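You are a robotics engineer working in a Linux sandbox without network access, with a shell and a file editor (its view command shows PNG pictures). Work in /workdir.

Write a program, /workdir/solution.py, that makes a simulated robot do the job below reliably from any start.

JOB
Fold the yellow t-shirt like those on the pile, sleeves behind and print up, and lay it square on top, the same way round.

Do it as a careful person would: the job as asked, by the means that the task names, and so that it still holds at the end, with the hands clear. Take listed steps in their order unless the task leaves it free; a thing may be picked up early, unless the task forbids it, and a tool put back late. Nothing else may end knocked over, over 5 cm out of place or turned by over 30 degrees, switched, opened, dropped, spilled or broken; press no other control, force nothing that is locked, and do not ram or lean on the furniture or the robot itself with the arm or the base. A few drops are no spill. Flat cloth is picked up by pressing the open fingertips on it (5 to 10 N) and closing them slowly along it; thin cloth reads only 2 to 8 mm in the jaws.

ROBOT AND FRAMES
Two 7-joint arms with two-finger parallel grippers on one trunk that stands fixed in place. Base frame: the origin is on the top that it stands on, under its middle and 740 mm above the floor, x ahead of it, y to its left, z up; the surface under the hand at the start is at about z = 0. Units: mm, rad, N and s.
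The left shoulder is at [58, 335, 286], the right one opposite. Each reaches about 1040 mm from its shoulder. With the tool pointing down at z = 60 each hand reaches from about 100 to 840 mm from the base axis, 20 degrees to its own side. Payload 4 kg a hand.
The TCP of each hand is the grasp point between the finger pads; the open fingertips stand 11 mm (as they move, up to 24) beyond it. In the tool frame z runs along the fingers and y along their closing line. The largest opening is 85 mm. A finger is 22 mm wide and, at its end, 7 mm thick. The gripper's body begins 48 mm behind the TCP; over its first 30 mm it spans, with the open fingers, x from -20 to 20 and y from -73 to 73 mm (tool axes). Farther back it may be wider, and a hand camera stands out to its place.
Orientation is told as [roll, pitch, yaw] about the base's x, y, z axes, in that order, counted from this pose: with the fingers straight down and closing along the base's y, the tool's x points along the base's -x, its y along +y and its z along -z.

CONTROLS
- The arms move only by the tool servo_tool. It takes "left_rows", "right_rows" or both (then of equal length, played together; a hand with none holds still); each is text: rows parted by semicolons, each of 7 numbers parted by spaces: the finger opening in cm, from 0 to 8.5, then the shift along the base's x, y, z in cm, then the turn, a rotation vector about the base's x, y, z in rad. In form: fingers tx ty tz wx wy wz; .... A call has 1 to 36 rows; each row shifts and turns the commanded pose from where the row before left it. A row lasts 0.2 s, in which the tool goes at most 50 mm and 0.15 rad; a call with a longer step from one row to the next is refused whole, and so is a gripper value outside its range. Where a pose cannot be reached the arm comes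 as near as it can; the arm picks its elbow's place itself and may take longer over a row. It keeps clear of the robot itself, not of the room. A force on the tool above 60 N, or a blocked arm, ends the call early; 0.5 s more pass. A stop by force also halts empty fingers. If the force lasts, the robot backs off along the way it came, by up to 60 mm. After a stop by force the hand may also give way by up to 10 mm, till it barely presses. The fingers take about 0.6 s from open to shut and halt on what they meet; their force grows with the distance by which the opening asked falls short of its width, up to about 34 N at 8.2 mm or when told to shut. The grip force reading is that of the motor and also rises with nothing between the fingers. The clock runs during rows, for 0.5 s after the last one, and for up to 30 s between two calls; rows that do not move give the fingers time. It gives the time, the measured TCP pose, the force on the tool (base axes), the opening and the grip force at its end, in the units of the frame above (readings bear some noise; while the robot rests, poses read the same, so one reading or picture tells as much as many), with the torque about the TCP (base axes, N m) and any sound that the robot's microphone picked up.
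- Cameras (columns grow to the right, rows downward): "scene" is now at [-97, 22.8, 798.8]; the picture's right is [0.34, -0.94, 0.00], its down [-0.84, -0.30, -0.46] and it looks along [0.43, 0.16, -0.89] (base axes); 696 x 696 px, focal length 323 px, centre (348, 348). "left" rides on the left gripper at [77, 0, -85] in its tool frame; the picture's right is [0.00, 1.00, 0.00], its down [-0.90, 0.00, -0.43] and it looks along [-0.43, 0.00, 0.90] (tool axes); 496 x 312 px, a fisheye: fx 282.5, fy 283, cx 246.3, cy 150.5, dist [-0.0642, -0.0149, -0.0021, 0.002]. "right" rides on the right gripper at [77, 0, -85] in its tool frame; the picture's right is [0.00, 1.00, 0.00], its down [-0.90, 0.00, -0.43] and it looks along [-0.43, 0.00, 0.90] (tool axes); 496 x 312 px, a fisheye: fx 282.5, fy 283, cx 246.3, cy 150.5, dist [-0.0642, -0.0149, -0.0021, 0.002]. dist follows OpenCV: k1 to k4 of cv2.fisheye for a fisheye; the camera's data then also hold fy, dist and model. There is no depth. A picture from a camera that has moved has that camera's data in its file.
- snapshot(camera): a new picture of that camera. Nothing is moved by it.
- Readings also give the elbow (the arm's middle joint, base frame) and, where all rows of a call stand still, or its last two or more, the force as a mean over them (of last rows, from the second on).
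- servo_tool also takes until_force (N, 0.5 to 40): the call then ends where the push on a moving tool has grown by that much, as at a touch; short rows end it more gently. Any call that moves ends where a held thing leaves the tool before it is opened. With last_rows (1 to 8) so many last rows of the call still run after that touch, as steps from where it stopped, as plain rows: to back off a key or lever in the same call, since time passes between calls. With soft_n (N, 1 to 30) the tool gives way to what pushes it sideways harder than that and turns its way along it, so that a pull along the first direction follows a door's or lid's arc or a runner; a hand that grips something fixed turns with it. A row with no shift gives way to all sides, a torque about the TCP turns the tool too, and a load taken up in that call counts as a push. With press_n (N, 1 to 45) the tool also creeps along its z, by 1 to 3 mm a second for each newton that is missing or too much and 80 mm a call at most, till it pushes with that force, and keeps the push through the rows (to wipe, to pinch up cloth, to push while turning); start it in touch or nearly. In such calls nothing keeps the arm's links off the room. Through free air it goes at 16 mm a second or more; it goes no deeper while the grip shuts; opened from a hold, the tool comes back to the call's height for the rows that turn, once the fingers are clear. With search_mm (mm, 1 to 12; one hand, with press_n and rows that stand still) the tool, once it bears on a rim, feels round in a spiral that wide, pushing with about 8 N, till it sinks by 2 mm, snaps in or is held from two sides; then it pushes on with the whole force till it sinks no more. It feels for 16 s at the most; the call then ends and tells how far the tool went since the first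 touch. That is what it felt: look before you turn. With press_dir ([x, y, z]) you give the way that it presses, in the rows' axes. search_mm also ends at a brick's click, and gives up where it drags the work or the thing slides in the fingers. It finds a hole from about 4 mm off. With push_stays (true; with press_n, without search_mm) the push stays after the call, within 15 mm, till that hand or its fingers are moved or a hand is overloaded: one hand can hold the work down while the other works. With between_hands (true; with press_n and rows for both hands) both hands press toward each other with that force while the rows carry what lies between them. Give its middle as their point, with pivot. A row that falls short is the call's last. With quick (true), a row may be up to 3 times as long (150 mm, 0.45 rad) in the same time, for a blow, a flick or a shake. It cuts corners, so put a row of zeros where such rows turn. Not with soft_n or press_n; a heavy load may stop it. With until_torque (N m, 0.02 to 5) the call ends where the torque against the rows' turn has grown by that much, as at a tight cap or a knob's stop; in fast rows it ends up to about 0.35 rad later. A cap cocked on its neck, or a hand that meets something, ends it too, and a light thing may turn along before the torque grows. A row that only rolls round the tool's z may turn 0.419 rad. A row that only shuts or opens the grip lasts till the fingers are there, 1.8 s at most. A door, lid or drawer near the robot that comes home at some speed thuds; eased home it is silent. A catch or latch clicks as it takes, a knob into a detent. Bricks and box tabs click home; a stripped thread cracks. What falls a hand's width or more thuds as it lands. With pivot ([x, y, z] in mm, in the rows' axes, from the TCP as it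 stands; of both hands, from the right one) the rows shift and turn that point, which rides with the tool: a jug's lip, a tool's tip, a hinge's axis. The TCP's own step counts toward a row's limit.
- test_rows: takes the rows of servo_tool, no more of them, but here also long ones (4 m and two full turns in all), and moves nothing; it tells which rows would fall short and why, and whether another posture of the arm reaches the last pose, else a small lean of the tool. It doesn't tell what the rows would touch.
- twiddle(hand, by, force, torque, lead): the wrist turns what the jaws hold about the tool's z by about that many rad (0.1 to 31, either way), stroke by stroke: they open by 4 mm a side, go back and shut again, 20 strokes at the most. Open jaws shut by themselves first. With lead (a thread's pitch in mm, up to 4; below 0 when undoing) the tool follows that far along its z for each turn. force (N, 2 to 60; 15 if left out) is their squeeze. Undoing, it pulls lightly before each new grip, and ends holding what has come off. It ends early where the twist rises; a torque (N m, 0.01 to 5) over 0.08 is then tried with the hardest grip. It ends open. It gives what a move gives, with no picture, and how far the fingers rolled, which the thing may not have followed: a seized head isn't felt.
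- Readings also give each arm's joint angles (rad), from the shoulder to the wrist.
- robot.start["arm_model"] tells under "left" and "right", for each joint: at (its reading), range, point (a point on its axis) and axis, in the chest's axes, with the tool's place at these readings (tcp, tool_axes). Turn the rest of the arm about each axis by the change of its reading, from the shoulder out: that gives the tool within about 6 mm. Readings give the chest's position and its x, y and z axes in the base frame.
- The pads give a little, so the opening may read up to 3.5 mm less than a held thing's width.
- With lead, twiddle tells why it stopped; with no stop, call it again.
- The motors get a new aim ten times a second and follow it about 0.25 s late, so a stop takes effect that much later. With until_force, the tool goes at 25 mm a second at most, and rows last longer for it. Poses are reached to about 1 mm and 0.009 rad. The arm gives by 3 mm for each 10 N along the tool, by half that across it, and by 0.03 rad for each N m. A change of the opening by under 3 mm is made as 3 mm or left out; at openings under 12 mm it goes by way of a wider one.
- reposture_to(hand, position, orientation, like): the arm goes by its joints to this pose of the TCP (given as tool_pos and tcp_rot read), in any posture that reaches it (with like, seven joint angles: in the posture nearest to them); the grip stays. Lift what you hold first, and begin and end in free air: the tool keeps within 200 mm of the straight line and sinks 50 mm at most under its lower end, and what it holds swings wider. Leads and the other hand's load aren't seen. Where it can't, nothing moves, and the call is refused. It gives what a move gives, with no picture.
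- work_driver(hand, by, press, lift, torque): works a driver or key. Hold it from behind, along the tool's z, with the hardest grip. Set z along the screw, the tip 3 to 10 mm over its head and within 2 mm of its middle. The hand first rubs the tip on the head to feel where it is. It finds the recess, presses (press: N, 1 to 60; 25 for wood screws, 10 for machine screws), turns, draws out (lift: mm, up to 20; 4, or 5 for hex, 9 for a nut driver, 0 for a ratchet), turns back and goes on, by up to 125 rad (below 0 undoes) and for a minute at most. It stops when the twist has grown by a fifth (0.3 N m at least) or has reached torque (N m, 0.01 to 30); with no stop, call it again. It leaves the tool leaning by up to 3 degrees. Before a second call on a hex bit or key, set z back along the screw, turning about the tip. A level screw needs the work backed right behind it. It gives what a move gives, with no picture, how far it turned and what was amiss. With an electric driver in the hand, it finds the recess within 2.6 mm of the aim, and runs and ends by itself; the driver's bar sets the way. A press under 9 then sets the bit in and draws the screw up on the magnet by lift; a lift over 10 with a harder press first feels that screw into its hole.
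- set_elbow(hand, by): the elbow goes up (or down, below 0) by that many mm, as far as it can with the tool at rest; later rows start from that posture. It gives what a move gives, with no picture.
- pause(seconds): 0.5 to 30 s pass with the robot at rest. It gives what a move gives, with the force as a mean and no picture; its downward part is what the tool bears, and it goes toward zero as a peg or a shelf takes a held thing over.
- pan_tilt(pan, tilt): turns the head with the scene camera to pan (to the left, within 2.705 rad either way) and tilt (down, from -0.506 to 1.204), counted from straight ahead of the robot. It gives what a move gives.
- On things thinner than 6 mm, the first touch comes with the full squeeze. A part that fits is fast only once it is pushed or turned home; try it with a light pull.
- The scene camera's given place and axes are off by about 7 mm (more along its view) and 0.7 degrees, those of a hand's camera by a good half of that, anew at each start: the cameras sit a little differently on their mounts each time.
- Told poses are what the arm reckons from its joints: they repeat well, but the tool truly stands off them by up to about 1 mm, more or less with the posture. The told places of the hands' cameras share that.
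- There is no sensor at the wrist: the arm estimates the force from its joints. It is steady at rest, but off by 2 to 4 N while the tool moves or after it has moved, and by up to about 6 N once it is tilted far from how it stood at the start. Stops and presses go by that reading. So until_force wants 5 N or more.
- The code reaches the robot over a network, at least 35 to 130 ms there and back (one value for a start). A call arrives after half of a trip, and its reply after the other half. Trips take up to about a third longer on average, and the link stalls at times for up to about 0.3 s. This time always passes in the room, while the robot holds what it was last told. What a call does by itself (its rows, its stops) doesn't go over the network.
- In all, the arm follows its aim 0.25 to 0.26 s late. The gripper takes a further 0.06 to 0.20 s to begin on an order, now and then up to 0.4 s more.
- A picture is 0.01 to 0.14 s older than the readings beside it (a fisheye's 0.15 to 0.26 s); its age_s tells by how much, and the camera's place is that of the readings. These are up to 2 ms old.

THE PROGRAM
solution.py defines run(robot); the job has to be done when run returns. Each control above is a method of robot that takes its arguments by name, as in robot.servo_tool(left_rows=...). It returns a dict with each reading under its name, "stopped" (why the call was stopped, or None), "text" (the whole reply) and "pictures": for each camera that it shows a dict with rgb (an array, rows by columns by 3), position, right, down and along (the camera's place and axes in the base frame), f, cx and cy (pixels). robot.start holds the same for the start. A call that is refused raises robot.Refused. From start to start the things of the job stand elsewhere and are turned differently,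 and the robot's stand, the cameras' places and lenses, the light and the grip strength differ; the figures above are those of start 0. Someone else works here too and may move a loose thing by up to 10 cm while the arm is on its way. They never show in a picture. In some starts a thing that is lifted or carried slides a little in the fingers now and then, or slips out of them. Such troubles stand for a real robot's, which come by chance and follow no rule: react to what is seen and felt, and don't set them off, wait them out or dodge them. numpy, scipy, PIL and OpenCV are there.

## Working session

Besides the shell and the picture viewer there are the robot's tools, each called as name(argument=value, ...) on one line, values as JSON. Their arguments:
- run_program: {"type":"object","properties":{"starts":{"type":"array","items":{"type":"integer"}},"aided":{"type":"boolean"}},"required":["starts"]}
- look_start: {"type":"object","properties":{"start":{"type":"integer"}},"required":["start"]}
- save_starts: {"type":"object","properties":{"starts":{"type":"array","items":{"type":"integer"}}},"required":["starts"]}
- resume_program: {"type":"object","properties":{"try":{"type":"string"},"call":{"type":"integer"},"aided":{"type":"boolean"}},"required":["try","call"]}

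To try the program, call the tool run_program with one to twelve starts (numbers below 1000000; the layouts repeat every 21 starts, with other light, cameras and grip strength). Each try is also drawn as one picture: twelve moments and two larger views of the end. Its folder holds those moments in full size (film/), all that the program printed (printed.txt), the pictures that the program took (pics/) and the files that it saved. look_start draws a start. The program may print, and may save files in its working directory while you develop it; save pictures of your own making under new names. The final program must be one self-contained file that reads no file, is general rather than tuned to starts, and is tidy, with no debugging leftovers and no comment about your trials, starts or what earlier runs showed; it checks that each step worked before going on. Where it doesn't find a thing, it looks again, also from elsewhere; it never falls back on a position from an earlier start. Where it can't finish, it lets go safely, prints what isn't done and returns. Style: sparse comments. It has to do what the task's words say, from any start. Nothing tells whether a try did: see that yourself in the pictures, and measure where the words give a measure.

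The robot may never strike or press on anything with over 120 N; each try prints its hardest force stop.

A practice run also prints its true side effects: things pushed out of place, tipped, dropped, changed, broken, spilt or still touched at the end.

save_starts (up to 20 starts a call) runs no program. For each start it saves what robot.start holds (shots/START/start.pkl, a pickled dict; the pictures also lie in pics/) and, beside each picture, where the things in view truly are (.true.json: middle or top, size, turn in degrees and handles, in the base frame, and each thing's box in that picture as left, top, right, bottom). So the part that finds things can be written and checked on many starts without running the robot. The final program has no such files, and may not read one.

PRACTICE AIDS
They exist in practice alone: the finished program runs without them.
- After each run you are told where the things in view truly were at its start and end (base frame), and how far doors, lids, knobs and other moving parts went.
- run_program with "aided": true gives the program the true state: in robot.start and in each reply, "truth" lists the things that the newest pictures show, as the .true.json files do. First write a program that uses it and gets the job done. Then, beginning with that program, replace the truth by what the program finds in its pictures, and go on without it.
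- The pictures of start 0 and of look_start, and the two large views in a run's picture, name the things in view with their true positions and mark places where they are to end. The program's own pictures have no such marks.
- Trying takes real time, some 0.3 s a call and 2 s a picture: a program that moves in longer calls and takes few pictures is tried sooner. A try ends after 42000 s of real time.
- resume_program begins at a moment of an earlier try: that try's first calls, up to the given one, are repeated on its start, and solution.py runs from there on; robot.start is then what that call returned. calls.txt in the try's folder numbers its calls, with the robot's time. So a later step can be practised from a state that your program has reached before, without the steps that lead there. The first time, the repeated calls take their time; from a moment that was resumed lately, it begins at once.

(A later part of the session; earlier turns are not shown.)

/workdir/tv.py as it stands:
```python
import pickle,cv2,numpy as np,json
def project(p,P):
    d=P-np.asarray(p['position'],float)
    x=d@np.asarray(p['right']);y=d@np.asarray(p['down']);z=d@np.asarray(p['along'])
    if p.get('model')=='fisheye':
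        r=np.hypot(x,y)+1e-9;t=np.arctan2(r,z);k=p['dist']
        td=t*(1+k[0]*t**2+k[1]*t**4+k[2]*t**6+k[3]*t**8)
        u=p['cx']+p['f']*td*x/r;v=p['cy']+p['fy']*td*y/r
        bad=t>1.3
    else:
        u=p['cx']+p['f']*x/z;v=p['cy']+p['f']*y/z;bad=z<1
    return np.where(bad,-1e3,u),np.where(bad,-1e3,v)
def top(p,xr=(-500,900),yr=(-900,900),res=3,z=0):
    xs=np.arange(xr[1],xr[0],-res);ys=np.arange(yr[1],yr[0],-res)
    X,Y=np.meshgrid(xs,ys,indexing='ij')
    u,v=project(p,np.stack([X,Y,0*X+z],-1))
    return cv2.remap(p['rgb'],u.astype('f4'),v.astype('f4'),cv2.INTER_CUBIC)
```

View /workdir/v/a.png

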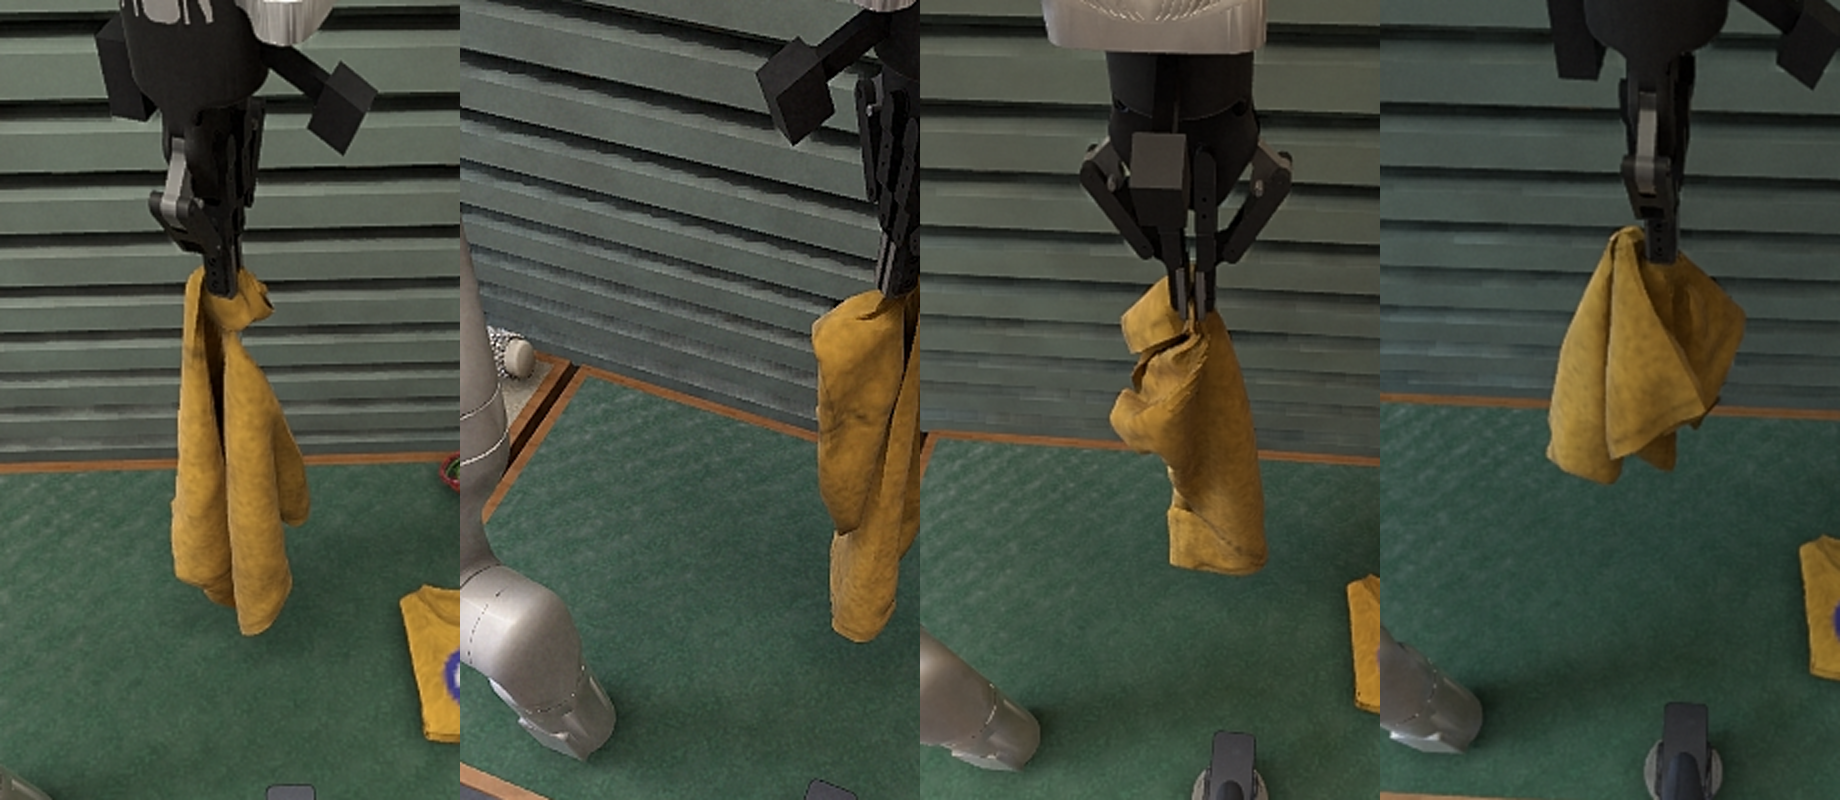

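```bash
cd /workdir
cat > dev/lib1.py <<'E'
import numpy as np, cv2, pickle, time, os, re
from scipy.spatial.transform import Rotation as Rot
HANDS=('left','right')
BASE={'left':np.array([60.,330.]),'right':np.array([60.,-330.])}
LOG=open('log.txt','w',buffering=1); T0=time.time()
np.set_printoptions(precision=1,suppress=True)
def log(*a): print(*a,file=LOG)
def variant(): return int(re.search(r'start(\d+)',os.getcwd()).group(1))//21
def unit(v): v=np.asarray(v,float); return v/(np.linalg.norm(v)+1e-9)
def heading(v): return np.arctan2(v[1],v[0])
def way(a): return np.array([np.cos(a),np.sin(a)])
def perp(v): return np.array([-v[1],v[0]])
def wrap(a,period=2*np.pi): return (a+period/2)%period-period/2
def orient(s): return Rot.from_rotvec([s[5],-s[4],0])*Rot.from_rotvec([0,0,s[3]])
def easy_yaw(h,xy): return heading(np.asarray(xy[:2])-BASE[h])+np.pi
def jaw_yaw(h,xy,closing):
    e=easy_yaw(h,xy); return e+wrap(heading(closing)-np.pi/2-e,np.pi)
def P(xy,z,yaw,lean=(0,0),grip=0): return np.array([xy[0],xy[1],z,yaw,lean[0],lean[1],grip],float)
class Bot:
    def __init__(s,robot):
        s.r=robot; s.last=robot.start; s.n=0
        s.grip={h:(s.last[h+'_width'] if s.last[h+'_gripper_force']<1.5 else 0.) for h in HANDS}
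        s.grip={h:min(85.,g) for h,g in s.grip.items()}
    def state(s,h):
        p=np.array(s.last[h+'_tool_pos'],float); R=Rot.from_euler('xyz',s.last[h+'_tcp_rot'])
        z=R.apply([0,0,-1]); lean=unit(z[:2])*np.arccos(np.clip(-z[2],-1,1))
        yaw=(Rot.from_rotvec([lean[1],-lean[0],0]).inv()*R).as_rotvec()[2]
        q7=s.last[h+'_joint angles'][6]
        e=easy_yaw(h,p)+(q7 if h=='right' else -q7)
        return P(p,p[2],e+wrap(yaw-e),lean,s.grip[h])
    def call(s,name,tag='',**k):
        o=getattr(s.r,name)(**k); s.n+=1
        if 'left_tool_pos' in o: s.last=o
        if name!='snapshot':
            log(f"[{s.n}] {tag or name} t={o['time']} ({time.time()-T0:.0f})",*[f"{h[0]}: {o[h+'_tool_pos']} q7 {o[h+'_joint angles'][6]} el {o[h+'_elbow']} w{o[h+'_width']} F{o[h+'_wrist_force']} g{o[h+'_gripper_force']}" for h in HANDS if h+'_rows' in k],sep=' | ')
            x=[l for l in o['text'].split('\n') if not re.match(r'(left|right)[_ ]|chest|head pan|time',l)]
            if x: log('     !!',x)
        return o
    def go(s,tag='',step=48.,turn=.145,hold=0,**k):
        ways={h:np.atleast_2d(k.pop(h)) for h in HANDS if h in k}
        cur={h:s.state(h) for h in ways}; rows={h:[] for h in ways}
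        for i in range(max(len(w) for w in ways.values())):
            to={h:w[min(i,len(w)-1)] for h,w in ways.items()}
            n=max(max(np.linalg.norm(to[h][:3]-cur[h][:3])/step,np.linalg.norm(to[h][3:6]-cur[h][3:6])/turn) for h in ways)
            n=max(1,int(np.ceil(n)))
            for h in ways:
                pts=np.linspace(cur[h],to[h],n+1)
                for a,b in zip(pts,pts[1:]): rows[h].append([to[h][6]/10,*(b[:3]-a[:3])/10,*(orient(b)*orient(a).inv()).as_rotvec()])
            cur=to
        for h in ways: rows[h]+=[[cur[h][6]/10,0,0,0,0,0,0]]*hold
        return s.play(rows,tag,**k)
    def play(s,rows,tag='',**k):
        N=len(next(iter(rows.values())))
        for a in range(0,N,36):
            o=s.call('servo_tool',tag,**{h+'_rows':'; '.join(' '.join(f'{v:.4f}' for v in r) for r in rows[h][a:a+36]) for h in rows},**k)
            if o['stopped']: break
        for h in rows: s.grip[h]=rows[h][-1][0]*10
        return o
    def at(s,h,**k):
        v=s.state(h)
        for a,b in k.items():
            if a=='xy': v[:2]=b
            elif a=='lean': v[4:6]=b
            elif a=='dz': v[2]+=b
            else: v[{'z':2,'yaw':3,'grip':6}[a]]=b
        return v
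    def shirt(s,o=None):
        for t in (o or s.last).get('truth') or []:
            if 'souvenir' in t['name']: return t
    def shot(s,c='scene',name=None):
        o=s.call('snapshot',camera=c); t=s.shirt(o)
        if t: log(f'[{s.n}] shot',c,name,'truth',t['centre'],t['own_corners'],t['neck'],t['lies_open'],t['top_z'])
        pickle.dump((o['pictures'][c],o.get('truth')),open(f'{s.n:03d}_{name or c}.pkl','wb'))
        return o
    def pinch(s,spots,opening=40,z=31,press=7,n=4):
        s.go('down',**{h:[P(xy,80,yaw,(0,0),opening),P(xy,z,yaw,(0,0),opening)] for h,(xy,yaw) in spots.items()})
        rows=[[opening/10,0,0,0,0,0,0]]*2+[[opening/10*(1-(i+1)/n),0,0,0,0,0,0] for i in range(n)]
        return s.play({h:rows for h in spots},'pinch',press_n=press)
    def peek(s,h,xy,z=400,name='peek'):
        u=unit(np.asarray(xy)-BASE[h]); a=.44
        tcp=np.array([*xy,z])-np.array([*(u*(77*np.cos(a)-85*np.sin(a))),77*np.sin(a)+85*np.cos(a)])
        s.go('peek',hold=1,**{h:P(tcp,tcp[2],easy_yaw(h,xy),u*a,85)})
        return s.shot(h,name)
E
cat > dev/e3.py <<'E'
def run(robot):
    b=Bot(robot); v=variant()%4
    A=np.array([318,-3.]); 
    y=jaw_yaw('right',A,(1,.4))
    b.go(left=P((400,450),300,easy_yaw('left',(400,450)),grip=40),right=P(A,150,y,grip=40))
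    b.pinch({'right':(A,y)})
    b.go('lift',right=[P(A,200,y),P((420,250),470,y,(.2,.3))],left=P((400,560),300,easy_yaw('left',(400,560)),grip=40))
    b.go('lay',right=[P((420,320),430,y,(.2,.35)),P((420,150),260,y,(.1,.15)),P((420,-80),45,y),P((420,-140),45,y)])
    o=b.shot(); t=b.shirt(o)
    b.peek('left',(420,200),350)
    B=np.array(t['own_corners'][2][:2]); B=B+unit(np.array(t['centre'][:2])-B)*15
    yl=jaw_yaw('left',B,[(1,0),(0,1)][v%2])
    b.go(left=P(B,120,yl,grip=40))
    b.pinch({'left':(B,yl)},z=33)
    D=[400,400,430,430][v]
    b.go('lift',left=[P(B,150,yl),P((450,120+D/2-40),450,yl),P((450,120+D/2),450,yl)],right=[b.at('right',z=150),P((450,120-D/2+40),450,y),P((450,120-D/2),450,y)],hold=2)
    b.shot()
    b.go('lay',left=[P((230,120+D/2),400,yl),P((240,120+D/2),330,yl),P((530,120+D/2),45,yl),P((560,120+D/2),35,yl),P((560,120+D/2),35,yl,grip=40),P((560,120+D/2),150,yl,grip=40)],
        right=[P((230,120-D/2),400,y),P((240,120-D/2),330,y),P((530,120-D/2),45,y),P((560,120-D/2),35,y),P((560,120-D/2),35,y,grip=40),P((560,120-D/2),150,y,grip=40)])
    b.go(left=P((400,560),300,easy_yaw('left',(400,560)),grip=40),right=P((400,-300),300,y,grip=40))
    b.shot()
    b.peek('right',(380,120),520)
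E
cat dev/lib1.py dev/e3.py > solution.py
```

```text
(no output)
```

run_program(starts=[4,25,46,67], aided=true)

```text
start 4: the program crashed; ended at 6 s after 1 calls; force stops 0; side effects: none; picture: runs/004_start4/film.png
truly, at the start (base frame, mm): yellow souvenir t-shirt middle [229.0, 63.0, 26.0], its own corners (two of the hem, then the upper outer ends) [[248.0, 59.0, 1.0], [206.0, 111.0, 1.0], [180.0, 144.0, 5.0], [305.0, -1.0, 1.0]], the middle of its top edge [213.0, 177.0, 1.0], 24% lying open; folded yellow t-shirt middle [258.0, -252.0, 31.0], turned -88.0 degrees; cord bracelet bundle middle [570.0, -310.0, 17.0], turned -84.0 degrees; folded yellow t-shirt middle [257.0, -260.0, 10.0], turned -91.0 degrees; cord bracelet bundle middle [570.0, -470.0, 17.0], turned -98.0 degrees
truly, at the end (base frame, mm): yellow souvenir t-shirt middle [229.0, 63.0, 26.0], its own corners (two of the hem, then the upper outer ends) [[248.0, 59.0, 1.0], [206.0, 111.0, 1.0], [180.0, 144.0, 5.0], [305.0, -1.0, 1.0]], the middle of its top edge [213.0, 177.0, 1.0], 24% lying open; folded yellow t-shirt middle [258.0, -252.0, 31.0], turned -88.0 degrees; folded yellow t-shirt middle [257.0, -260.0, 10.0], turned -91.0 degrees; cord bracelet bundle middle [570.0, -310.0, 17.0], turned -84.0 degrees
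Traceback (most recent call last):
  File "solution.py", line 88, in run
    b.go(left=P((400,450),300,easy_yaw('left',(400,450)),grip=40),right=P(A,150,y,grip=40))
    ~~~~^^^^^^^^^^^^^^^^^^^^^^^^^^^^^^^^^^^^^^^^^^^^^^^^^^^^^^^^^^^^^^^^^^^^^^^^^^^^^^^^^^^
  File "solution.py", line 51, in go
    return s.play(rows,tag,**k)
           ~~~~~~^^^^^^^^^^^^^^
  File "solution.py", line 55, in play
    o=s.call('servo_tool',tag,**{h+'_rows':'; '.join(' '.join(f'{v:.4f}' for v in r) for r in rows[h][a:a+36]) for h in rows},**k)
  File "solution.py", line 35, in call
    log(f"[{s.n}] {tag or name} t={o['time']} ({time.time()-T0:.0f})",*[f"{h[0]}: {o[h+'_tool_pos']} q7 {o[h+'_joint angles'][6]} el {o[h+'_elbow']} w{o[h+'_width']} F{o[h+'_wrist_force']} g{o[h+'_gripper_force']}" for h in HANDS if h+'_rows' in k],sep=' | ')
    ~~~^^^^^^^^^^^^^^^^^^^^^^^^^^^^^^^^^^^^^^^^^^^^^^^^^^^^^^^^^^^^^^^^^^^^^^^^^^^^^^^^^^^^^^^^^^^^^^^^^^^^^^^^^^^^^^^^^^^^^^^^^^^^^^^^^^^^^^^^^^^^^^^^^^^^^^^^^^^^^^^^^^^^^^^^^^^^^^^^^^^^^^^^^^^^^^^^^^^^^^^^^^^^^^^^^^^^^^^^^^^^^^^^^^^^^^^^^^^^^^^^^^^^^^^^^^^^
TypeError: log() got an unexpected keyword argument 'sep'

start 25: the program crashed; ended at 6 s after 1 calls; force stops 0; side effects: none; picture: runs/004_start25/film.png
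truly, at the start (base frame, mm): yellow souvenir t-shirt middle [229.0, 63.0, 26.0], its own corners (two of the hem, then the upper outer ends) [[248.0, 59.0, 1.0], [206.0, 111.0, 1.0], [180.0, 144.0, 5.0], [305.0, -1.0, 1.0]], the middle of its top edge [213.0, 177.0, 1.0], 24% lying open; folded yellow t-shirt middle [258.0, -252.0, 31.0], turned -88.0 degrees; cord bracelet bundle middle [570.0, -310.0, 17.0], turned -84.0 degrees; folded yellow t-shirt middle [257.0, -260.0, 10.0], turned -91.0 degrees
truly, at the end (base frame, mm): yellow souvenir t-shirt middle [229.0, 63.0, 26.0], its own corners (two of the hem, then the upper outer ends) [[248.0, 59.0, 1.0], [206.0, 111.0, 1.0], [180.0, 144.0, 5.0], [305.0, -1.0, 1.0]], the middle of its top edge [213.0, 177.0, 1.0], 24% lying open; folded yellow t-shirt middle [258.0, -252.0, 31.0], turned -88.0 degrees; folded yellow t-shirt middle [257.0, -260.0, 10.0], turned -91.0 degrees; cord bracelet bundle middle [570.0, -310.0, 17.0], turned -84.0 degrees
Traceback (most recent call last):
  File "solution.py", line 88, in run
    b.go(left=P((400,450),300,easy_yaw('left',(400,450)),grip=40),right=P(A,150,y,grip=40))
    ~~~~^^^^^^^^^^^^^^^^^^^^^^^^^^^^^^^^^^^^^^^^^^^^^^^^^^^^^^^^^^^^^^^^^^^^^^^^^^^^^^^^^^^
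  File "solution.py", line 51, in go
    return s.play(rows,tag,**k)
           ~~~~~~^^^^^^^^^^^^^^
  File "solution.py", line 55, in play
    o=s.call('servo_tool',tag,**{h+'_rows':'; '.join(' '.join(f'{v:.4f}' for v in r) for r in rows[h][a:a+36]) for h in rows},**k)
  File "solution.py", line 35, in call
    log(f"[{s.n}] {tag or name} t={o['time']} ({time.time()-T0:.0f})",*[f"{h[0]}: {o[h+'_tool_pos']} q7 {o[h+'_joint angles'][6]} el {o[h+'_elbow']} w{o[h+'_width']} F{o[h+'_wrist_force']} g{o[h+'_gripper_force']}" for h in HANDS if h+'_rows' in k],sep=' | ')
    ~~~^^^^^^^^^^^^^^^^^^^^^^^^^^^^^^^^^^^^^^^^^^^^^^^^^^^^^^^^^^^^^^^^^^^^^^^^^^^^^^^^^^^^^^^^^^^^^^^^^^^^^^^^^^^^^^^^^^^^^^^^^^^^^^^^^^^^^^^^^^^^^^^^^^^^^^^^^^^^^^^^^^^^^^^^^^^^^^^^^^^^^^^^^^^^^^^^^^^^^^^^^^^^^^^^^^^^^^^^^^^^^^^^^^^^^^^^^^^^^^^^^^^^^^^^^^^^
TypeError: log() got an unexpected keyword argument 'sep'

start 46: the program crashed; ended at 5 s after 1 calls; force stops 0; side effects: none; picture: runs/004_start46/film.png
truly, at the start (base frame, mm): yellow souvenir t-shirt middle [229.0, 63.0, 26.0], its own corners (two of the hem, then the upper outer ends) [[248.0, 59.0, 1.0], [206.0, 111.0, 1.0], [180.0, 144.0, 5.0], [305.0, -1.0, 1.0]], the middle of its top edge [213.0, 177.0, 1.0], 24% lying open; folded yellow t-shirt middle [258.0, -252.0, 31.0], turned -88.0 degrees; cord bracelet bundle middle [570.0, -310.0, 17.0], turned -84.0 degrees; folded yellow t-shirt middle [257.0, -260.0, 10.0], turned -91.0 degrees
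truly, at the end (base frame, mm): yellow souvenir t-shirt middle [229.0, 63.0, 26.0], its own corners (two of the hem, then the upper outer ends) [[248.0, 59.0, 1.0], [206.0, 111.0, 1.0], [180.0, 144.0, 5.0], [305.0, -1.0, 1.0]], the middle of its top edge [213.0, 177.0, 1.0], 24% lying open; folded yellow t-shirt middle [258.0, -252.0, 31.0], turned -88.0 degrees; folded yellow t-shirt middle [257.0, -260.0, 10.0], turned -91.0 degrees; cord bracelet bundle middle [570.0, -310.0, 17.0], turned -84.0 degrees
Traceback (most recent call last):
  File "solution.py", line 88, in run
    b.go(left=P((400,450),300,easy_yaw('left',(400,450)),grip=40),right=P(A,150,y,grip=40))
    ~~~~^^^^^^^^^^^^^^^^^^^^^^^^^^^^^^^^^^^^^^^^^^^^^^^^^^^^^^^^^^^^^^^^^^^^^^^^^^^^^^^^^^^
  File "solution.py", line 51, in go
    return s.play(rows,tag,**k)
           ~~~~~~^^^^^^^^^^^^^^
  File "solution.py", line 55, in play
    o=s.call('servo_tool',tag,**{h+'_rows':'; '.join(' '.join(f'{v:.4f}' for v in r) for r in rows[h][a:a+36]) for h in rows},**k)
  File "solution.py", line 35, in call
    log(f"[{s.n}] {tag or name} t={o['time']} ({time.time()-T0:.0f})",*[f"{h[0]}: {o[h+'_tool_pos']} q7 {o[h+'_joint angles'][6]} el {o[h+'_elbow']} w{o[h+'_width']} F{o[h+'_wrist_force']} g{o[h+'_gripper_force']}" for h in HANDS if h+'_rows' in k],sep=' | ')
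    ~~~^^^^^^^^^^^^^^^^^^^^^^^^^^^^^^^^^^^^^^^^^^^^^^^^^^^^^^^^^^^^^^^^^^^^^^^^^^^^^^^^^^^^^^^^^^^^^^^^^^^^^^^^^^^^^^^^^^^^^^^^^^^^^^^^^^^^^^^^^^^^^^^^^^^^^^^^^^^^^^^^^^^^^^^^^^^^^^^^^^^^^^^^^^^^^^^^^^^^^^^^^^^^^^^^^^^^^^^^^^^^^^^^^^^^^^^^^^^^^^^^^^^^^^^^^^^^
TypeError: log() got an unexpected keyword argument 'sep'

start 67: the program crashed; ended at 6 s after 1 calls; force stops 0; side effects: none; picture: runs/004_start67/film.png
truly, at the start (base frame, mm): yellow souvenir t-shirt middle [229.0, 63.0, 26.0], its own corners (two of the hem, then the upper outer ends) [[248.0, 59.0, 1.0], [206.0, 111.0, 1.0], [180.0, 144.0, 5.0], [305.0, -1.0, 1.0]], the middle of its top edge [213.0, 177.0, 1.0], 24% lying open; folded yellow t-shirt middle [258.0, -252.0, 31.0], turned -88.0 degrees; cord bracelet bundle middle [570.0, -310.0, 17.0], turned -84.0 degrees; folded yellow t-shirt middle [257.0, -260.0, 10.0], turned -91.0 degrees; cord bracelet bundle middle [570.0, -470.0, 17.0], turned -98.0 degrees
truly, at the end (base frame, mm): yellow souvenir t-shirt middle [229.0, 63.0, 26.0], its own corners (two of the hem, then the upper outer ends) [[248.0, 59.0, 1.0], [206.0, 111.0, 1.0], [180.0, 144.0, 5.0], [305.0, -1.0, 1.0]], the middle of its top edge [213.0, 177.0, 1.0], 24% lying open; folded yellow t-shirt middle [258.0, -252.0, 31.0], turned -88.0 degrees; folded yellow t-shirt middle [257.0, -260.0, 10.0], turned -91.0 degrees; cord bracelet bundle middle [570.0, -310.0, 17.0], turned -84.0 degrees
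Traceback (most recent call last):
  File "solution.py", line 88, in run
    b.go(left=P((400,450),300,easy_yaw('left',(400,450)),grip=40),right=P(A,150,y,grip=40))
    ~~~~^^^^^^^^^^^^^^^^^^^^^^^^^^^^^^^^^^^^^^^^^^^^^^^^^^^^^^^^^^^^^^^^^^^^^^^^^^^^^^^^^^^
  File "solution.py", line 51, in go
    return s.play(rows,tag,**k)
           ~~~~~~^^^^^^^^^^^^^^
  File "solution.py", line 55, in play
    o=s.call('servo_tool',tag,**{h+'_rows':'; '.join(' '.join(f'{v:.4f}' for v in r) for r in rows[h][a:a+36]) for h in rows},**k)
  File "solution.py", line 35, in call
    log(f"[{s.n}] {tag or name} t={o['time']} ({time.time()-T0:.0f})",*[f"{h[0]}: {o[h+'_tool_pos']} q7 {o[h+'_joint angles'][6]} el {o[h+'_elbow']} w{o[h+'_width']} F{o[h+'_wrist_force']} g{o[h+'_gripper_force']}" for h in HANDS if h+'_rows' in k],sep=' | ')
    ~~~^^^^^^^^^^^^^^^^^^^^^^^^^^^^^^^^^^^^^^^^^^^^^^^^^^^^^^^^^^^^^^^^^^^^^^^^^^^^^^^^^^^^^^^^^^^^^^^^^^^^^^^^^^^^^^^^^^^^^^^^^^^^^^^^^^^^^^^^^^^^^^^^^^^^^^^^^^^^^^^^^^^^^^^^^^^^^^^^^^^^^^^^^^^^^^^^^^^^^^^^^^^^^^^^^^^^^^^^^^^^^^^^^^^^^^^^^^^^^^^^^^^^^^^^^^^^
TypeError: log() got an unexpected keyword argument 'sep'
```

```bash
cd /workdir; sed -i 's/^def log(\*a): print(\*a,file=LOG)/def log(*a,**k): print(*a,file=LOG,**k)/' dev/lib1.py
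cat > dev/tail.py <<'E'

_run=run
def run(robot):
    import traceback
    try: _run(robot)
    except Exception as e:
        log(traceback.format_exc()); print('CRASH',repr(e)[:200])
E
cat > dev/mock.py <<'E'
import sys,os,pickle,json,copy,runpy,numpy as np
from scipy.spatial.transform import Rotation as Rot
class Mock:
    class Refused(Exception): pass
    def __init__(s,n):
        s.start=pickle.load(open(f'/workdir/shots/{n}/start.pkl','rb'))
        s.start['truth']=json.load(open(f'/workdir/shots/{n}/pics/000_scene.true.json'))['things']
        s.s=copy.deepcopy(s.start); s.s['text']=''
    def servo_tool(s,**k):
        for h in ('left','right'):
            if h+'_rows' not in k: continue
            rows=[[float(x) for x in r.split()] for r in k[h+'_rows'].split(';')]
            assert 1<=len(rows)<=36
            q=3 if k.get('quick') else 1
            for r in rows:
                assert 0<=r[0]<=8.5 and np.linalg.norm(r[1:4])<=5*q and np.linalg.norm(r[4:])<=(.15*q if np.hypot(r[4],r[5])>1e-3 else max(.419,.15*q)),r
                p0=np.array(s.s[h+'_tool_pos']);p=p0+np.array(r[1:4])*10
                B=np.array([60,330 if h=='left' else -330]);az=lambda p:np.arctan2(p[1]-B[1],p[0]-B[0])
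                s.s[h+'_tool_pos']=list(map(float,p.round(2)))
                s.s[h+'_tcp_rot']=list((Rot.from_rotvec(r[4:])*Rot.from_euler('xyz',s.s[h+'_tcp_rot'])).as_euler('xyz'))
                s.s[h+'_joint angles'][6]+=round(float(r[6]-az(p)+az(p0))*(1 if h=='right' else -1),3)
                s.s[h+'_width']=max(r[0]*10,4.5); s.s[h+'_gripper_force']=25 if r[0]==0 else .1
            s.s['time']=round(s.s['time']+(.2*len(rows)+.5)/(('left_rows' in k)+('right_rows' in k)),2)
        return copy.deepcopy(s.s)
    def __getattr__(s,n): return lambda **k: copy.deepcopy(s.s)
n=int(sys.argv[1]) if len(sys.argv)>1 else 4
os.makedirs(f'/tmp/m_start{n}',exist_ok=True); os.chdir(f'/tmp/m_start{n}')
runpy.run_path('/workdir/solution.py')['run'](Mock(n%21))
os.system('tail -n %s log.txt | cut -c1-220'%(sys.argv[2] if len(sys.argv)>2 else 3))
E
cat dev/lib1.py dev/e3.py dev/tail.py > solution.py; python3 dev/mock.py 4
```

```text
[17] peek t=36.7 (0) | r: [360.62, 92.7, 410.31] q7 -0.2059999999999998 el [201.1, -348.1, 681.9] w85.0 F[0.0, 0.0, 0.0] g0.1
     !! ['']
[18] shot right peek truth [229.0, 63.0, 26.0] [[248.0, 59.0, 1.0], [206.0, 111.0, 1.0], [180.0, 144.0, 5.0], [305.0, -1.0, 1.0]] [213.0, 177.0, 1.0] 0.24 73.0
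```

run_program(starts=[4,25,46], aided=true)

```text
start 4: the program ran to its end; ended at 40 s after 18 calls; force stops 0; side effects: none; picture: runs/005_start4/film.png
truly, at the start (base frame, mm): yellow souvenir t-shirt middle [229.0, 63.0, 26.0], its own corners (two of the hem, then the upper outer ends) [[248.0, 59.0, 1.0], [206.0, 111.0, 1.0], [180.0, 144.0, 5.0], [305.0, -1.0, 1.0]], the middle of its top edge [213.0, 177.0, 1.0], 24% lying open; folded yellow t-shirt middle [258.0, -252.0, 31.0], turned -88.0 degrees; cord bracelet bundle middle [570.0, -310.0, 17.0], turned -84.0 degrees; folded yellow t-shirt middle [257.0, -260.0, 10.0], turned -91.0 degrees; cord bracelet bundle middle [570.0, -470.0, 17.0], turned -98.0 degrees
truly, at the end (base frame, mm): yellow souvenir t-shirt middle [364.0, -62.0, 20.0], its own corners (two of the hem, then the upper outer ends) [[300.0, -47.0, 8.0], [387.0, -2.0, 2.0], [186.0, 11.0, 3.0], [561.0, -71.0, 1.0]], the middle of its top edge [348.0, -5.0, 20.0], 30% lying open

start 25: the program ran to its end; ended at 37 s after 18 calls; force stops 0; side effects: none; picture: runs/005_start25/film.png
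truly, at the start (base frame, mm): yellow souvenir t-shirt middle [229.0, 63.0, 26.0], its own corners (two of the hem, then the upper outer ends) [[248.0, 59.0, 1.0], [206.0, 111.0, 1.0], [180.0, 144.0, 5.0], [305.0, -1.0, 1.0]], the middle of its top edge [213.0, 177.0, 1.0], 24% lying open; folded yellow t-shirt middle [258.0, -252.0, 31.0], turned -88.0 degrees; cord bracelet bundle middle [570.0, -310.0, 17.0], turned -84.0 degrees; folded yellow t-shirt middle [257.0, -260.0, 10.0], turned -91.0 degrees
truly, at the end (base frame, mm): yellow souvenir t-shirt middle [360.0, -59.0, 16.0], its own corners (two of the hem, then the upper outer ends) [[330.0, -34.0, 1.0], [363.0, -36.0, 1.0], [172.0, 48.0, 2.0], [563.0, -71.0, 3.0]], the middle of its top edge [344.0, -16.0, 2.0], 36% lying open

start 46: the program ran to its end; ended at 48 s after 18 calls; force stops 0; side effects: none; picture: runs/005_start46/film.png
truly, at the start (base frame, mm): yellow souvenir t-shirt middle [229.0, 63.0, 26.0], its own corners (two of the hem, then the upper outer ends) [[248.0, 59.0, 1.0], [206.0, 111.0, 1.0], [180.0, 144.0, 5.0], [305.0, -1.0, 1.0]], the middle of its top edge [213.0, 177.0, 1.0], 24% lying open; folded yellow t-shirt middle [258.0, -252.0, 31.0], turned -88.0 degrees; cord bracelet bundle middle [570.0, -310.0, 17.0], turned -84.0 degrees; folded yellow t-shirt middle [257.0, -260.0, 10.0], turned -91.0 degrees
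truly, at the end (base frame, mm): yellow souvenir t-shirt middle [353.0, -87.0, 20.0], its own corners (two of the hem, then the upper outer ends) [[281.0, -148.0, 31.0], [323.0, 3.0, 2.0], [190.0, -45.0, 3.0], [552.0, -89.0, 1.0]], the middle of its top edge [345.0, -7.0, 5.0], 31% lying open
```

```bash
cd /workdir; cut -c1-330 runs/005_start4/log.txt; cat > sheet.py <<'E'
import sys,glob
from tv import *
# sheet.py res x0 x1 y0 y1 cols files...
res,x0,x1,y0,y1=map(float,sys.argv[1:6]);cols=int(sys.argv[6]);ims=[]
for f in sys.argv[7:]:
    p=pickle.load(open(f,'rb'))[0]
    im=top(p,(x0,x1),(y0,y1),res,5)[:,:,::-1].copy()
    cv2.putText(im,f.replace('runs/','').replace('start','s')[:-4],(4,16),0,.5,(255,255,255),1);ims.append(im)
while len(ims)%cols: ims.append(ims[0]*0)
cv2.imwrite('v/a.png',np.vstack([np.hstack(ims[i:i+cols]) for i in range(0,len(ims),cols)]))
E
ls runs/005_start4; python3 sheet.py 1.5 80 660 -250 500 3 runs/005_start*/*peek.pkl
```

```text
[1] servo_tool t=5.6 (4) | l: [400.8, 450.1, 300.4] q7 0.021 el [116.1, 353.0, 702.0] w40.3 F[-0.6, -0.4, -1.0] g0.1 | r: [316.7, -3.4, 150.2] q7 0.815 el [220.1, -223.9, 660.0] w40.3 F[2.1, 0.8, 1.2] g0.1
[2] down t=6.9 (9) | r: [318.3, -3.0, 31.5] q7 0.712 el [271.9, -163.0, 609.1] w40.3 F[1.9, 0.8, 0.5] g0.0
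[3] pinch t=9.5 (40) | r: [318.1, -2.5, 28.3] q7 0.709 el [273.0, -160.8, 606.9] w5.2 F[-0.4, 0.7, 7.2] g18.5
[4] lift t=13.0 (79) | l: [400.0, 560.0, 299.1] q7 0.047 el [155.9, 382.0, 692.0] w40.3 F[-0.3, -1.1, 0.1] g0.0 | r: [418.4, 243.2, 461.5] q7 0.937 el [236.3, -57.9, 555.1] w4.8 F[0.2, 0.5, -1.8] g16.8
[5] lay t=14.3 (90) | r: [417.7, 255.4, 455.1] q7 0.925 el [236.1, -54.1, 550.0] w4.8 F[1.1, 0.5, -1.4] g16.0
[6] shot scene None truth [405.0, 282.0, 230.0] [[454.0, 315.0, 166.0], [389.0, 229.0, 11.0], [373.0, 296.0, 31.0], [420.0, 272.0, 431.0]] [420.0, 339.0, 251.0] 0.11 460.0
[7] peek t=17.2 (127) | l: [388.9, 210.6, 240.7] q7 0.096 el [22.2, 335.0, 705.0] w85.3 F[-1.1, -1.3, -0.3] g0.1
[8] shot left peek truth [417.0, 186.0, 268.0] [[375.0, 226.0, 195.0], [487.0, 172.0, 65.0], [429.0, 126.0, 78.0], [420.0, 271.0, 431.0]] [385.0, 163.0, 289.0] 0.14 460.0
[9] servo_tool t=21.4 (193) | l: [386.9, 282.9, 132.4] q7 0.761 el [205.9, 426.8, 669.0] w41.2 F[-0.1, -0.8, -0.5] g0.1
[10] down t=22.2 (204) | l: [387.2, 283.0, 130.9] q7 0.757 el [206.9, 426.9, 668.0] w40.7 F[0.3, -0.2, 0.2] g0.0
[11] pinch t=25.0 (243) | l: [388.3, 282.7, 117.5] q7 0.831 el [214.1, 406.1, 670.1] w0.0 F[-2.2, -0.9, -1.4] g22.3
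[12] lift t=25.7 (254) | l: [388.3, 282.8, 117.6] q7 0.831 el [214.1, 406.1, 670.1] w0.0 F[-2.2, -0.9, -1.4] g22.5 | r: [417.8, 255.3, 455.0] q7 0.925 el [236.1, -54.1, 550.0] w4.4 F[1.1, 0.6, -1.1] g28.0
[13] shot scene None truth [408.0, 223.0, 233.0] [[363.0, 233.0, 179.0], [431.0, 272.0, 14.0], [362.0, 161.0, 38.0], [420.0, 272.0, 431.0]] [349.0, 212.0, 248.0] 0.12 460.0
[14] lay t=33.2 (337) | l: [559.4, 319.1, 149.5] q7 1.182 el [308.1, 425.8, 611.9] w39.9 F[-0.5, -1.4, -0.4] g0.0 | r: [559.8, -80.0, 149.2] q7 1.328 el [333.0, -251.0, 596.0] w40.3 F[0.9, -0.4, 0.6] g0.0
[15] servo_tool t=36.8 (342) | l: [400.3, 560.8, 299.0] q7 -0.033 el [138.0, 404.9, 692.0] w39.9 F[-0.8, -0.8, -0.2] g0.1 | r: [398.8, -300.6, 301.0] q7 1.827 el [102.0, -344.1, 703.9] w40.3 F[0.7, 0.4, 0.8] g0.1
[16] shot scene None truth [364.0, -62.0, 20.0] [[300.0, -47.0, 8.0], [387.0, -2.0, 2.0], [186.0, 11.0, 3.0], [561.0, -71.0, 1.0]] [348.0, -5.0, 20.0] 0.3 57.0
[17] peek t=40.2 (347) | r: [361.0, 91.8, 410.9] q7 0.045 el [99.0, -269.0, 700.2] w85.3 F[0.1, 1.4, 0.3] g0.1
[18] shot right peek truth [364.0, -62.0, 20.0] [[300.0, -47.0, 8.0], [387.0, -2.0, 2.0], [186.0, 11.0, 3.0], [561.0, -71.0, 1.0]] [348.0, -5.0, 20.0] 0.3 57.0
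006_scene.pkl
008_peek.pkl
013_scene.pkl
016_scene.pkl
018_peek.pkl
calls.txt
film
film.png
log.txt
pics
printed.txt
solution.py
```

View /workdir/v/a.png

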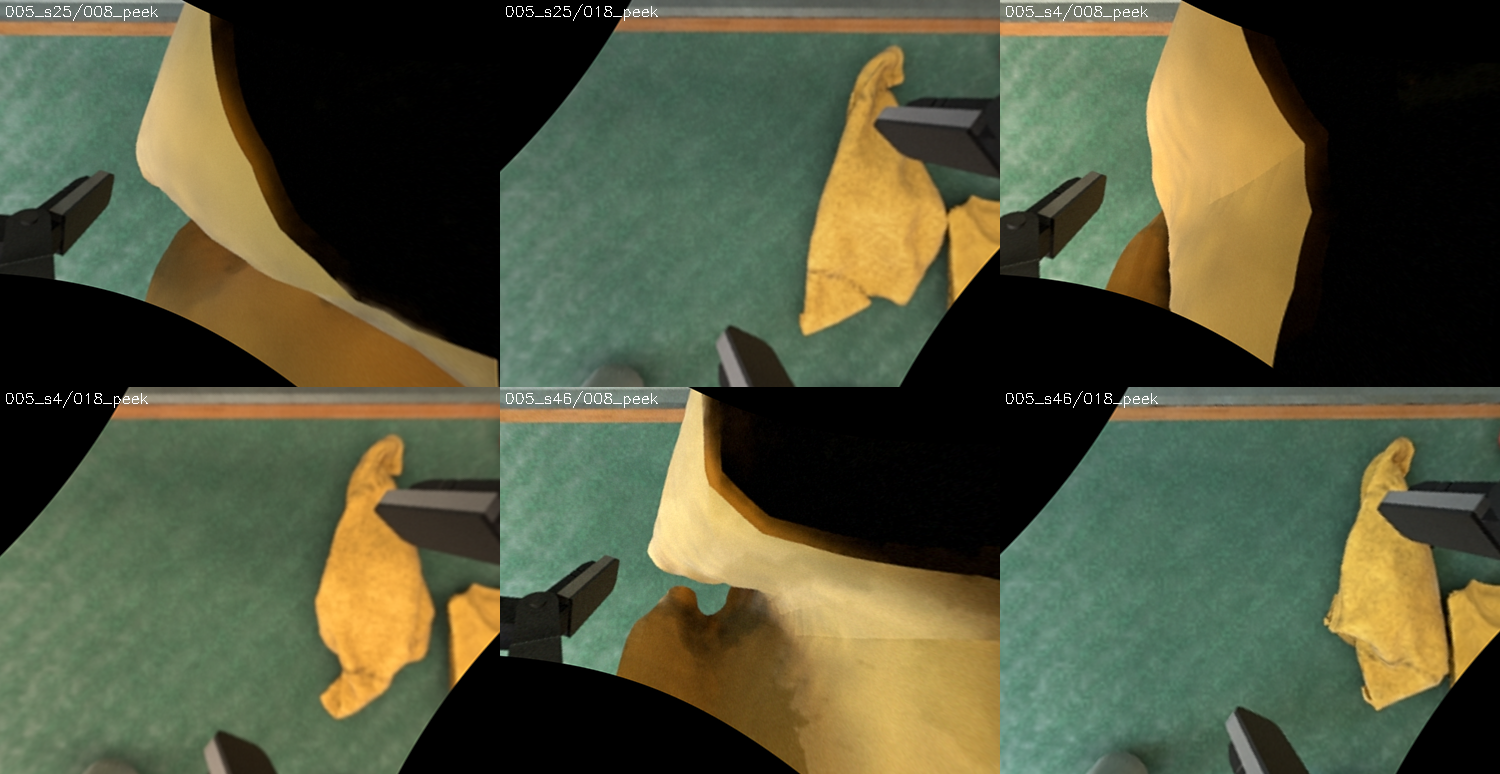

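```bash
cd /workdir; cat > dev/lib1.py <<'E'
import numpy as np, cv2, pickle, time, os, re
from scipy.spatial.transform import Rotation as Rot
HANDS=('left','right')
BASE={'left':np.array([60.,330.]),'right':np.array([60.,-330.])}
SHOULDER_Z,UPPER,FORE,WRIST,TIP=286.,421.,314.,310.,24.
LOG=open('log.txt','w',buffering=1); T0=time.time()
np.set_printoptions(precision=1,suppress=True)
def log(*a,**k): print(*a,file=LOG,**k)
def variant(): return int(re.search(r'start(\d+)',os.getcwd()).group(1))//21
def unit(v): v=np.asarray(v,float); return v/(np.linalg.norm(v)+1e-9)
def heading(v): return np.arctan2(v[1],v[0])
def way(a): return np.array([np.cos(a),np.sin(a)])
def perp(v): return np.array([-v[1],v[0]])
def wrap(a,period=2*np.pi): return (a+period/2)%period-period/2
def orient(s): return Rot.from_rotvec([s[5],-s[4],0])*Rot.from_rotvec([0,0,s[3]])
def easy_yaw(h,xy): return heading(np.asarray(xy[:2])-BASE[h])+np.pi
def jaw_yaw(h,xy,closing,near=None):
    e=easy_yaw(h,xy) if near is None else near; return e+wrap(heading(closing)-np.pi/2-e,np.pi)
def P(xy,z,yaw,grip=0,lean=(0,0)): return np.array([xy[0],xy[1],z,yaw,lean[0],lean[1],grip],float)
LEANS=np.arange(-.7,1.5,.01)
def lean_range(h,p):
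    r=np.linalg.norm(p[:2]-BASE[h])-(WRIST+TIP)*np.sin(LEANS)
    z=p[2]+(WRIST+TIP)*np.cos(LEANS)-SHOULDER_Z
    d=np.hypot(r,z)
    fore=np.arctan2(z,r)-np.arccos(np.clip((d*d+FORE**2-UPPER**2)/(2*d*FORE),-1,1))
    ok=(d>258)&(d<718)&(r>130)&(fore-(LEANS-np.pi/2)<1.95)
    return (LEANS[ok].min(),LEANS[ok].max()) if ok.any() else None
def reachable(h,s):
    u=unit(s[:2]-BASE[h]); s=s.copy(); lim=lean_range(h,s)
    if lim is None: raise RuntimeError(f'{h} cannot reach {s[:3]}')
    a=s[4:6]@u; s[4:6]+=u*(np.clip(a,*lim)-a); return s
def tcp(s): return s[:3]+orient(s).apply([0,0,TIP])
class Bot:
    def __init__(s,robot):
        s.r=robot; s.last=robot.start; s.n=0
        s.grip={h:(s.last[h+'_width'] if s.last[h+'_gripper_force']<1.5 else 0.) for h in HANDS}
        s.grip={h:min(85.,g) for h,g in s.grip.items()}
    def state(s,h):
        p=np.array(s.last[h+'_tool_pos'],float); R=Rot.from_euler('xyz',s.last[h+'_tcp_rot'])
        z=R.apply([0,0,-1]); lean=unit(z[:2])*np.arccos(np.clip(-z[2],-1,1)); p=p+TIP*z
        yaw=(Rot.from_rotvec([lean[1],-lean[0],0]).inv()*R).as_rotvec()[2]
        q7=s.last[h+'_joint angles'][6]
        e=easy_yaw(h,p)+(q7 if h=='right' else -q7)
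        return P(p,p[2],e+wrap(yaw-e),s.grip[h],lean)
    def call(s,name,tag='',**k):
        o=getattr(s.r,name)(**k); s.n+=1
        if 'left_tool_pos' in o: s.last=o
        if name!='snapshot':
            log(f"[{s.n}] {tag or name} t={o['time']} ({time.time()-T0:.0f})",*[f"{h[0]}: {s.state(h)[:3]} q7 {o[h+'_joint angles'][6]:.1f} w{o[h+'_width']} F{o[h+'_wrist_force']} g{o[h+'_gripper_force']}" for h in HANDS if h+'_rows' in k],sep=' | ')
            x=[l for l in o['text'].split('\n') if l and not re.match(r'(left|right)[_ ]|chest|head pan|time',l)]
            if x: log('     !!',x)
        return o
    def go(s,tag='',step=48.,turn=.145,hold=0,**k):
        ways={h:np.atleast_2d(k.pop(h)) for h in HANDS if h in k}
        if k.get('quick') and step==48: step,turn=100,.35
        cur={h:s.state(h) for h in ways}; rows={h:[] for h in ways}; was=dict(cur)
        for i in range(max(len(w) for w in ways.values())):
            to={h:w[min(i,len(w)-1)] for h,w in ways.items()}
            for n in range(1,200):
                pts={h:[was[h]]+[reachable(h,q) for q in np.linspace(cur[h],to[h],n+1)[1:]] for h in ways}
                new={h:np.array([[to[h][6]/10,*(tcp(b)-tcp(a))/10,*(orient(b)*orient(a).inv()).as_rotvec()] for a,b in zip(q,q[1:])]) for h,q in pts.items()}
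                if all(np.linalg.norm(r[:,1:4],axis=1).max()*10<=step and np.linalg.norm(r[:,4:],axis=1).max()<=turn and abs(to[h][3]-cur[h][3])<n*1.5 for h,r in new.items()): break
            for h in ways: rows[h]+=new[h].tolist(); was[h]=pts[h][-1]
            cur=to
        for h in ways: rows[h]+=[[cur[h][6]/10,0,0,0,0,0,0]]*hold
        o=s.play(rows,tag,**k)
        for h in ways:
            e=np.linalg.norm(s.state(h)[:3]-cur[h][:3])
            if e>6: log('     SHORT',h,round(e),'wanted',cur[h],o[h+'_joint angles'])
        return o
    def play(s,rows,tag='',**k):
        N=len(next(iter(rows.values())))
        for a in range(0,N,36):
            o=s.call('servo_tool',tag,**{h+'_rows':'; '.join(' '.join(f'{v:.4f}' for v in r) for r in rows[h][a:a+36]) for h in rows},**k)
            if o['stopped']: break
        for h in rows: s.grip[h]=rows[h][-1][0]*10
        return o
    def at(s,h,**k):
        v=s.state(h); v[4:6]=0
        for a,b in k.items():
            if a=='xy': v[:2]=b
            elif a=='lean': v[4:6]=b
            elif a=='dz': v[2]+=b
            elif a=='dxy': v[:2]+=b
            else: v[{'z':2,'yaw':3,'grip':6}[a]]=b
        return v
    def shirt(s,o=None):
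        for t in (o or s.last).get('truth') or []:
            if 'souvenir' in t['name']: return t
    def shot(s,c='scene',name=None):
        o=s.call('snapshot',camera=c); t=s.shirt(o)
        if t: log(f'[{s.n}] shot',c,name,'truth',*[np.array(t[k]).astype(int).tolist() for k in ('centre','own_corners','neck')],t['lies_open'],t['top_z'])
        pickle.dump((o['pictures'][c],o.get('truth')),open(f'{s.n:03d}_{name or c}.pkl','wb'))
        return o
    def pinch(s,spots,opening=40,z=6,press=7,n=4):
        s.go('down',**{h:[P(xy,50,yaw,opening),P(xy,z,yaw,opening)] for h,(xy,yaw) in spots.items()})
        rows=[[opening/10,0,0,0,0,0,0]]*2+[[opening/10*(1-(i+1)/n),0,0,0,0,0,0] for i in range(n)]
        return s.play({h:rows for h in spots},'pinch',press_n=press)
    def peek(s,h,xy,z=400,name='peek'):
        u=unit(np.asarray(xy)-BASE[h]); a=.44
        tip=np.array([*xy,z])-np.array([*(u*(77*np.cos(a)-109*np.sin(a))),77*np.sin(a)+109*np.cos(a)])
        s.go('peek',hold=1,quick=True,**{h:P(tip,tip[2],easy_yaw(h,xy),85,u*a)})
        return s.shot(h,name)
    def park(s,*hands):
        s.go('park',quick=True,**{h:P(xy,280,easy_yaw(h,xy),40) for h in hands for xy in [(380,BASE[h][1]*1.2 if h=='left' else -330)]})
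E
cat > dev/e3.py <<'E'
def run(robot):
    b=Bot(robot); v=variant()%4
    A=np.array([318,-3.]); 
    y=jaw_yaw('right',A,(1,.4))
    b.go(quick=True,left=P((400,450),300,easy_yaw('left',(400,450)),40),right=P(A,120,y,40))
    b.pinch({'right':(A,y)})
    b.go('lift',right=[P(A,150,y),P((200,100),470,y)])
    b.go('lay',right=[P((200,100),400,y),P((400,60),150,y),P((540,30),20,y),P((570,30),10,y)])
    o=b.shot(); t=b.shirt(o)
    B=np.array(t['own_corners'][2][:2]); B=B+unit(np.array(t['centre'][:2])-B)*15
    yl=jaw_yaw('left',B,[(1,0),(0,1)][v%2])
    b.go(left=P(B,120,yl,40),quick=True)
    b.pinch({'left':(B,yl)},z=8)
    D=[380,380,410,410][v]; c=130
    b.go('lift',left=[P(B,120,yl),P((330,c+D/2-40),420,yl),P((330,c+D/2),420,yl)],right=[b.at('right',z=120),P((400,c-D/2+40),420,y),P((330,c-D/2),420,y)],hold=2)
    b.shot()
    path=[(280,400,0),(260,300,0),(530,25,0),(570,10,0),(570,10,40),(570,120,40)]
    b.go('lay',left=[P((x,c+D/2),z,yl,g) for x,z,g in path],right=[P((x,c-D/2),z,y,g) for x,z,g in path])
    b.park('left','right')
    b.shot()
    b.peek('right',(380,120),520)
E
cat dev/lib1.py dev/e3.py dev/tail.py > solution.py; python3 dev/mock.py 4 30 | cut -c1-150
```

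```text
[1] servo_tool t=2.5 (0) | l: [400. 450. 300.] q7 -0.2 w40.0 F[0.0, 0.0, 0.0] g0.1 | r: [318.  -3. 120.] q7 0.8 w40.0 F[0.0, 0.0, 0.0] g0.1
[2] down t=3.6 (0) | r: [318.  -3.   6.] q7 0.8 w40.0 F[0.0, 0.0, 0.0] g0.1
[3] pinch t=5.3 (0) | r: [318.  -3.   6.] q7 0.8 w4.5 F[0.0, 0.0, 0.0] g25
[4] lift t=8.2 (0) | r: [200. 100. 470.] q7 0.5 w4.5 F[0.0, 0.0, 0.0] g25
[5] lay t=11.7 (0) | r: [570.  30.  10.] q7 1.1 w4.5 F[0.0, 0.0, 0.0] g25
[6] shot scene None truth [229, 63, 26] [[248, 59, 1], [206, 111, 1], [180, 144, 5], [305, -1, 1]] [213, 177, 1] 0.24 73.0
[7] servo_tool t=13.4 (0) | l: [187.8 131.2 120. ] q7 0.4 w40.0 F[0.0, 0.0, 0.0] g0.1
[8] down t=14.5 (0) | l: [187.8 131.2   8. ] q7 0.4 w40.0 F[0.0, 0.0, 0.0] g0.1
[9] pinch t=16.2 (0) | l: [187.8 131.2   8. ] q7 0.4 w4.5 F[0.0, 0.0, 0.0] g25
[10] lift t=19.7 (0) | l: [330. 320. 420.] q7 1.4 w4.5 F[0.0, 0.0, 0.0] g25 | r: [330. -60. 420.] q7 0.9 w4.5 F[0.0, 0.0, 0.0] g25
[11] shot scene None truth [229, 63, 26] [[248, 59, 1], [206, 111, 1], [180, 144, 5], [305, -1, 1]] [213, 177, 1] 0.24 73.0
[12] lay t=24.0 (0) | l: [570. 320. 120.] q7 1.4 w40.0 F[0.0, 0.0, 0.0] g0.1 | r: [570. -60. 120.] q7 1.2 w40.0 F[0.0, 0.0, 0.0] g0.1
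[13] park t=25.7 (0) | l: [380. 396. 280.] q7 -0.2 w40.0 F[0.0, 0.0, 0.0] g0.1 | r: [ 380. -330.  280.] q7 -0.2 w40.0 F[0.0, 0.0, 0.0] g0.1
[14] shot scene None truth [229, 63, 26] [[248, 59, 1], [206, 111, 1], [180, 144, 5], [305, -1, 1]] [213, 177, 1] 0.24 73.0
[15] peek t=27.4 (0) | r: [366.5 101.  388.6] q7 -0.3 w85.0 F[0.0, 0.0, 0.0] g0.1
[16] shot right peek truth [229, 63, 26] [[248, 59, 1], [206, 111, 1], [180, 144, 5], [305, -1, 1]] [213, 177, 1] 0.24 73.0
```

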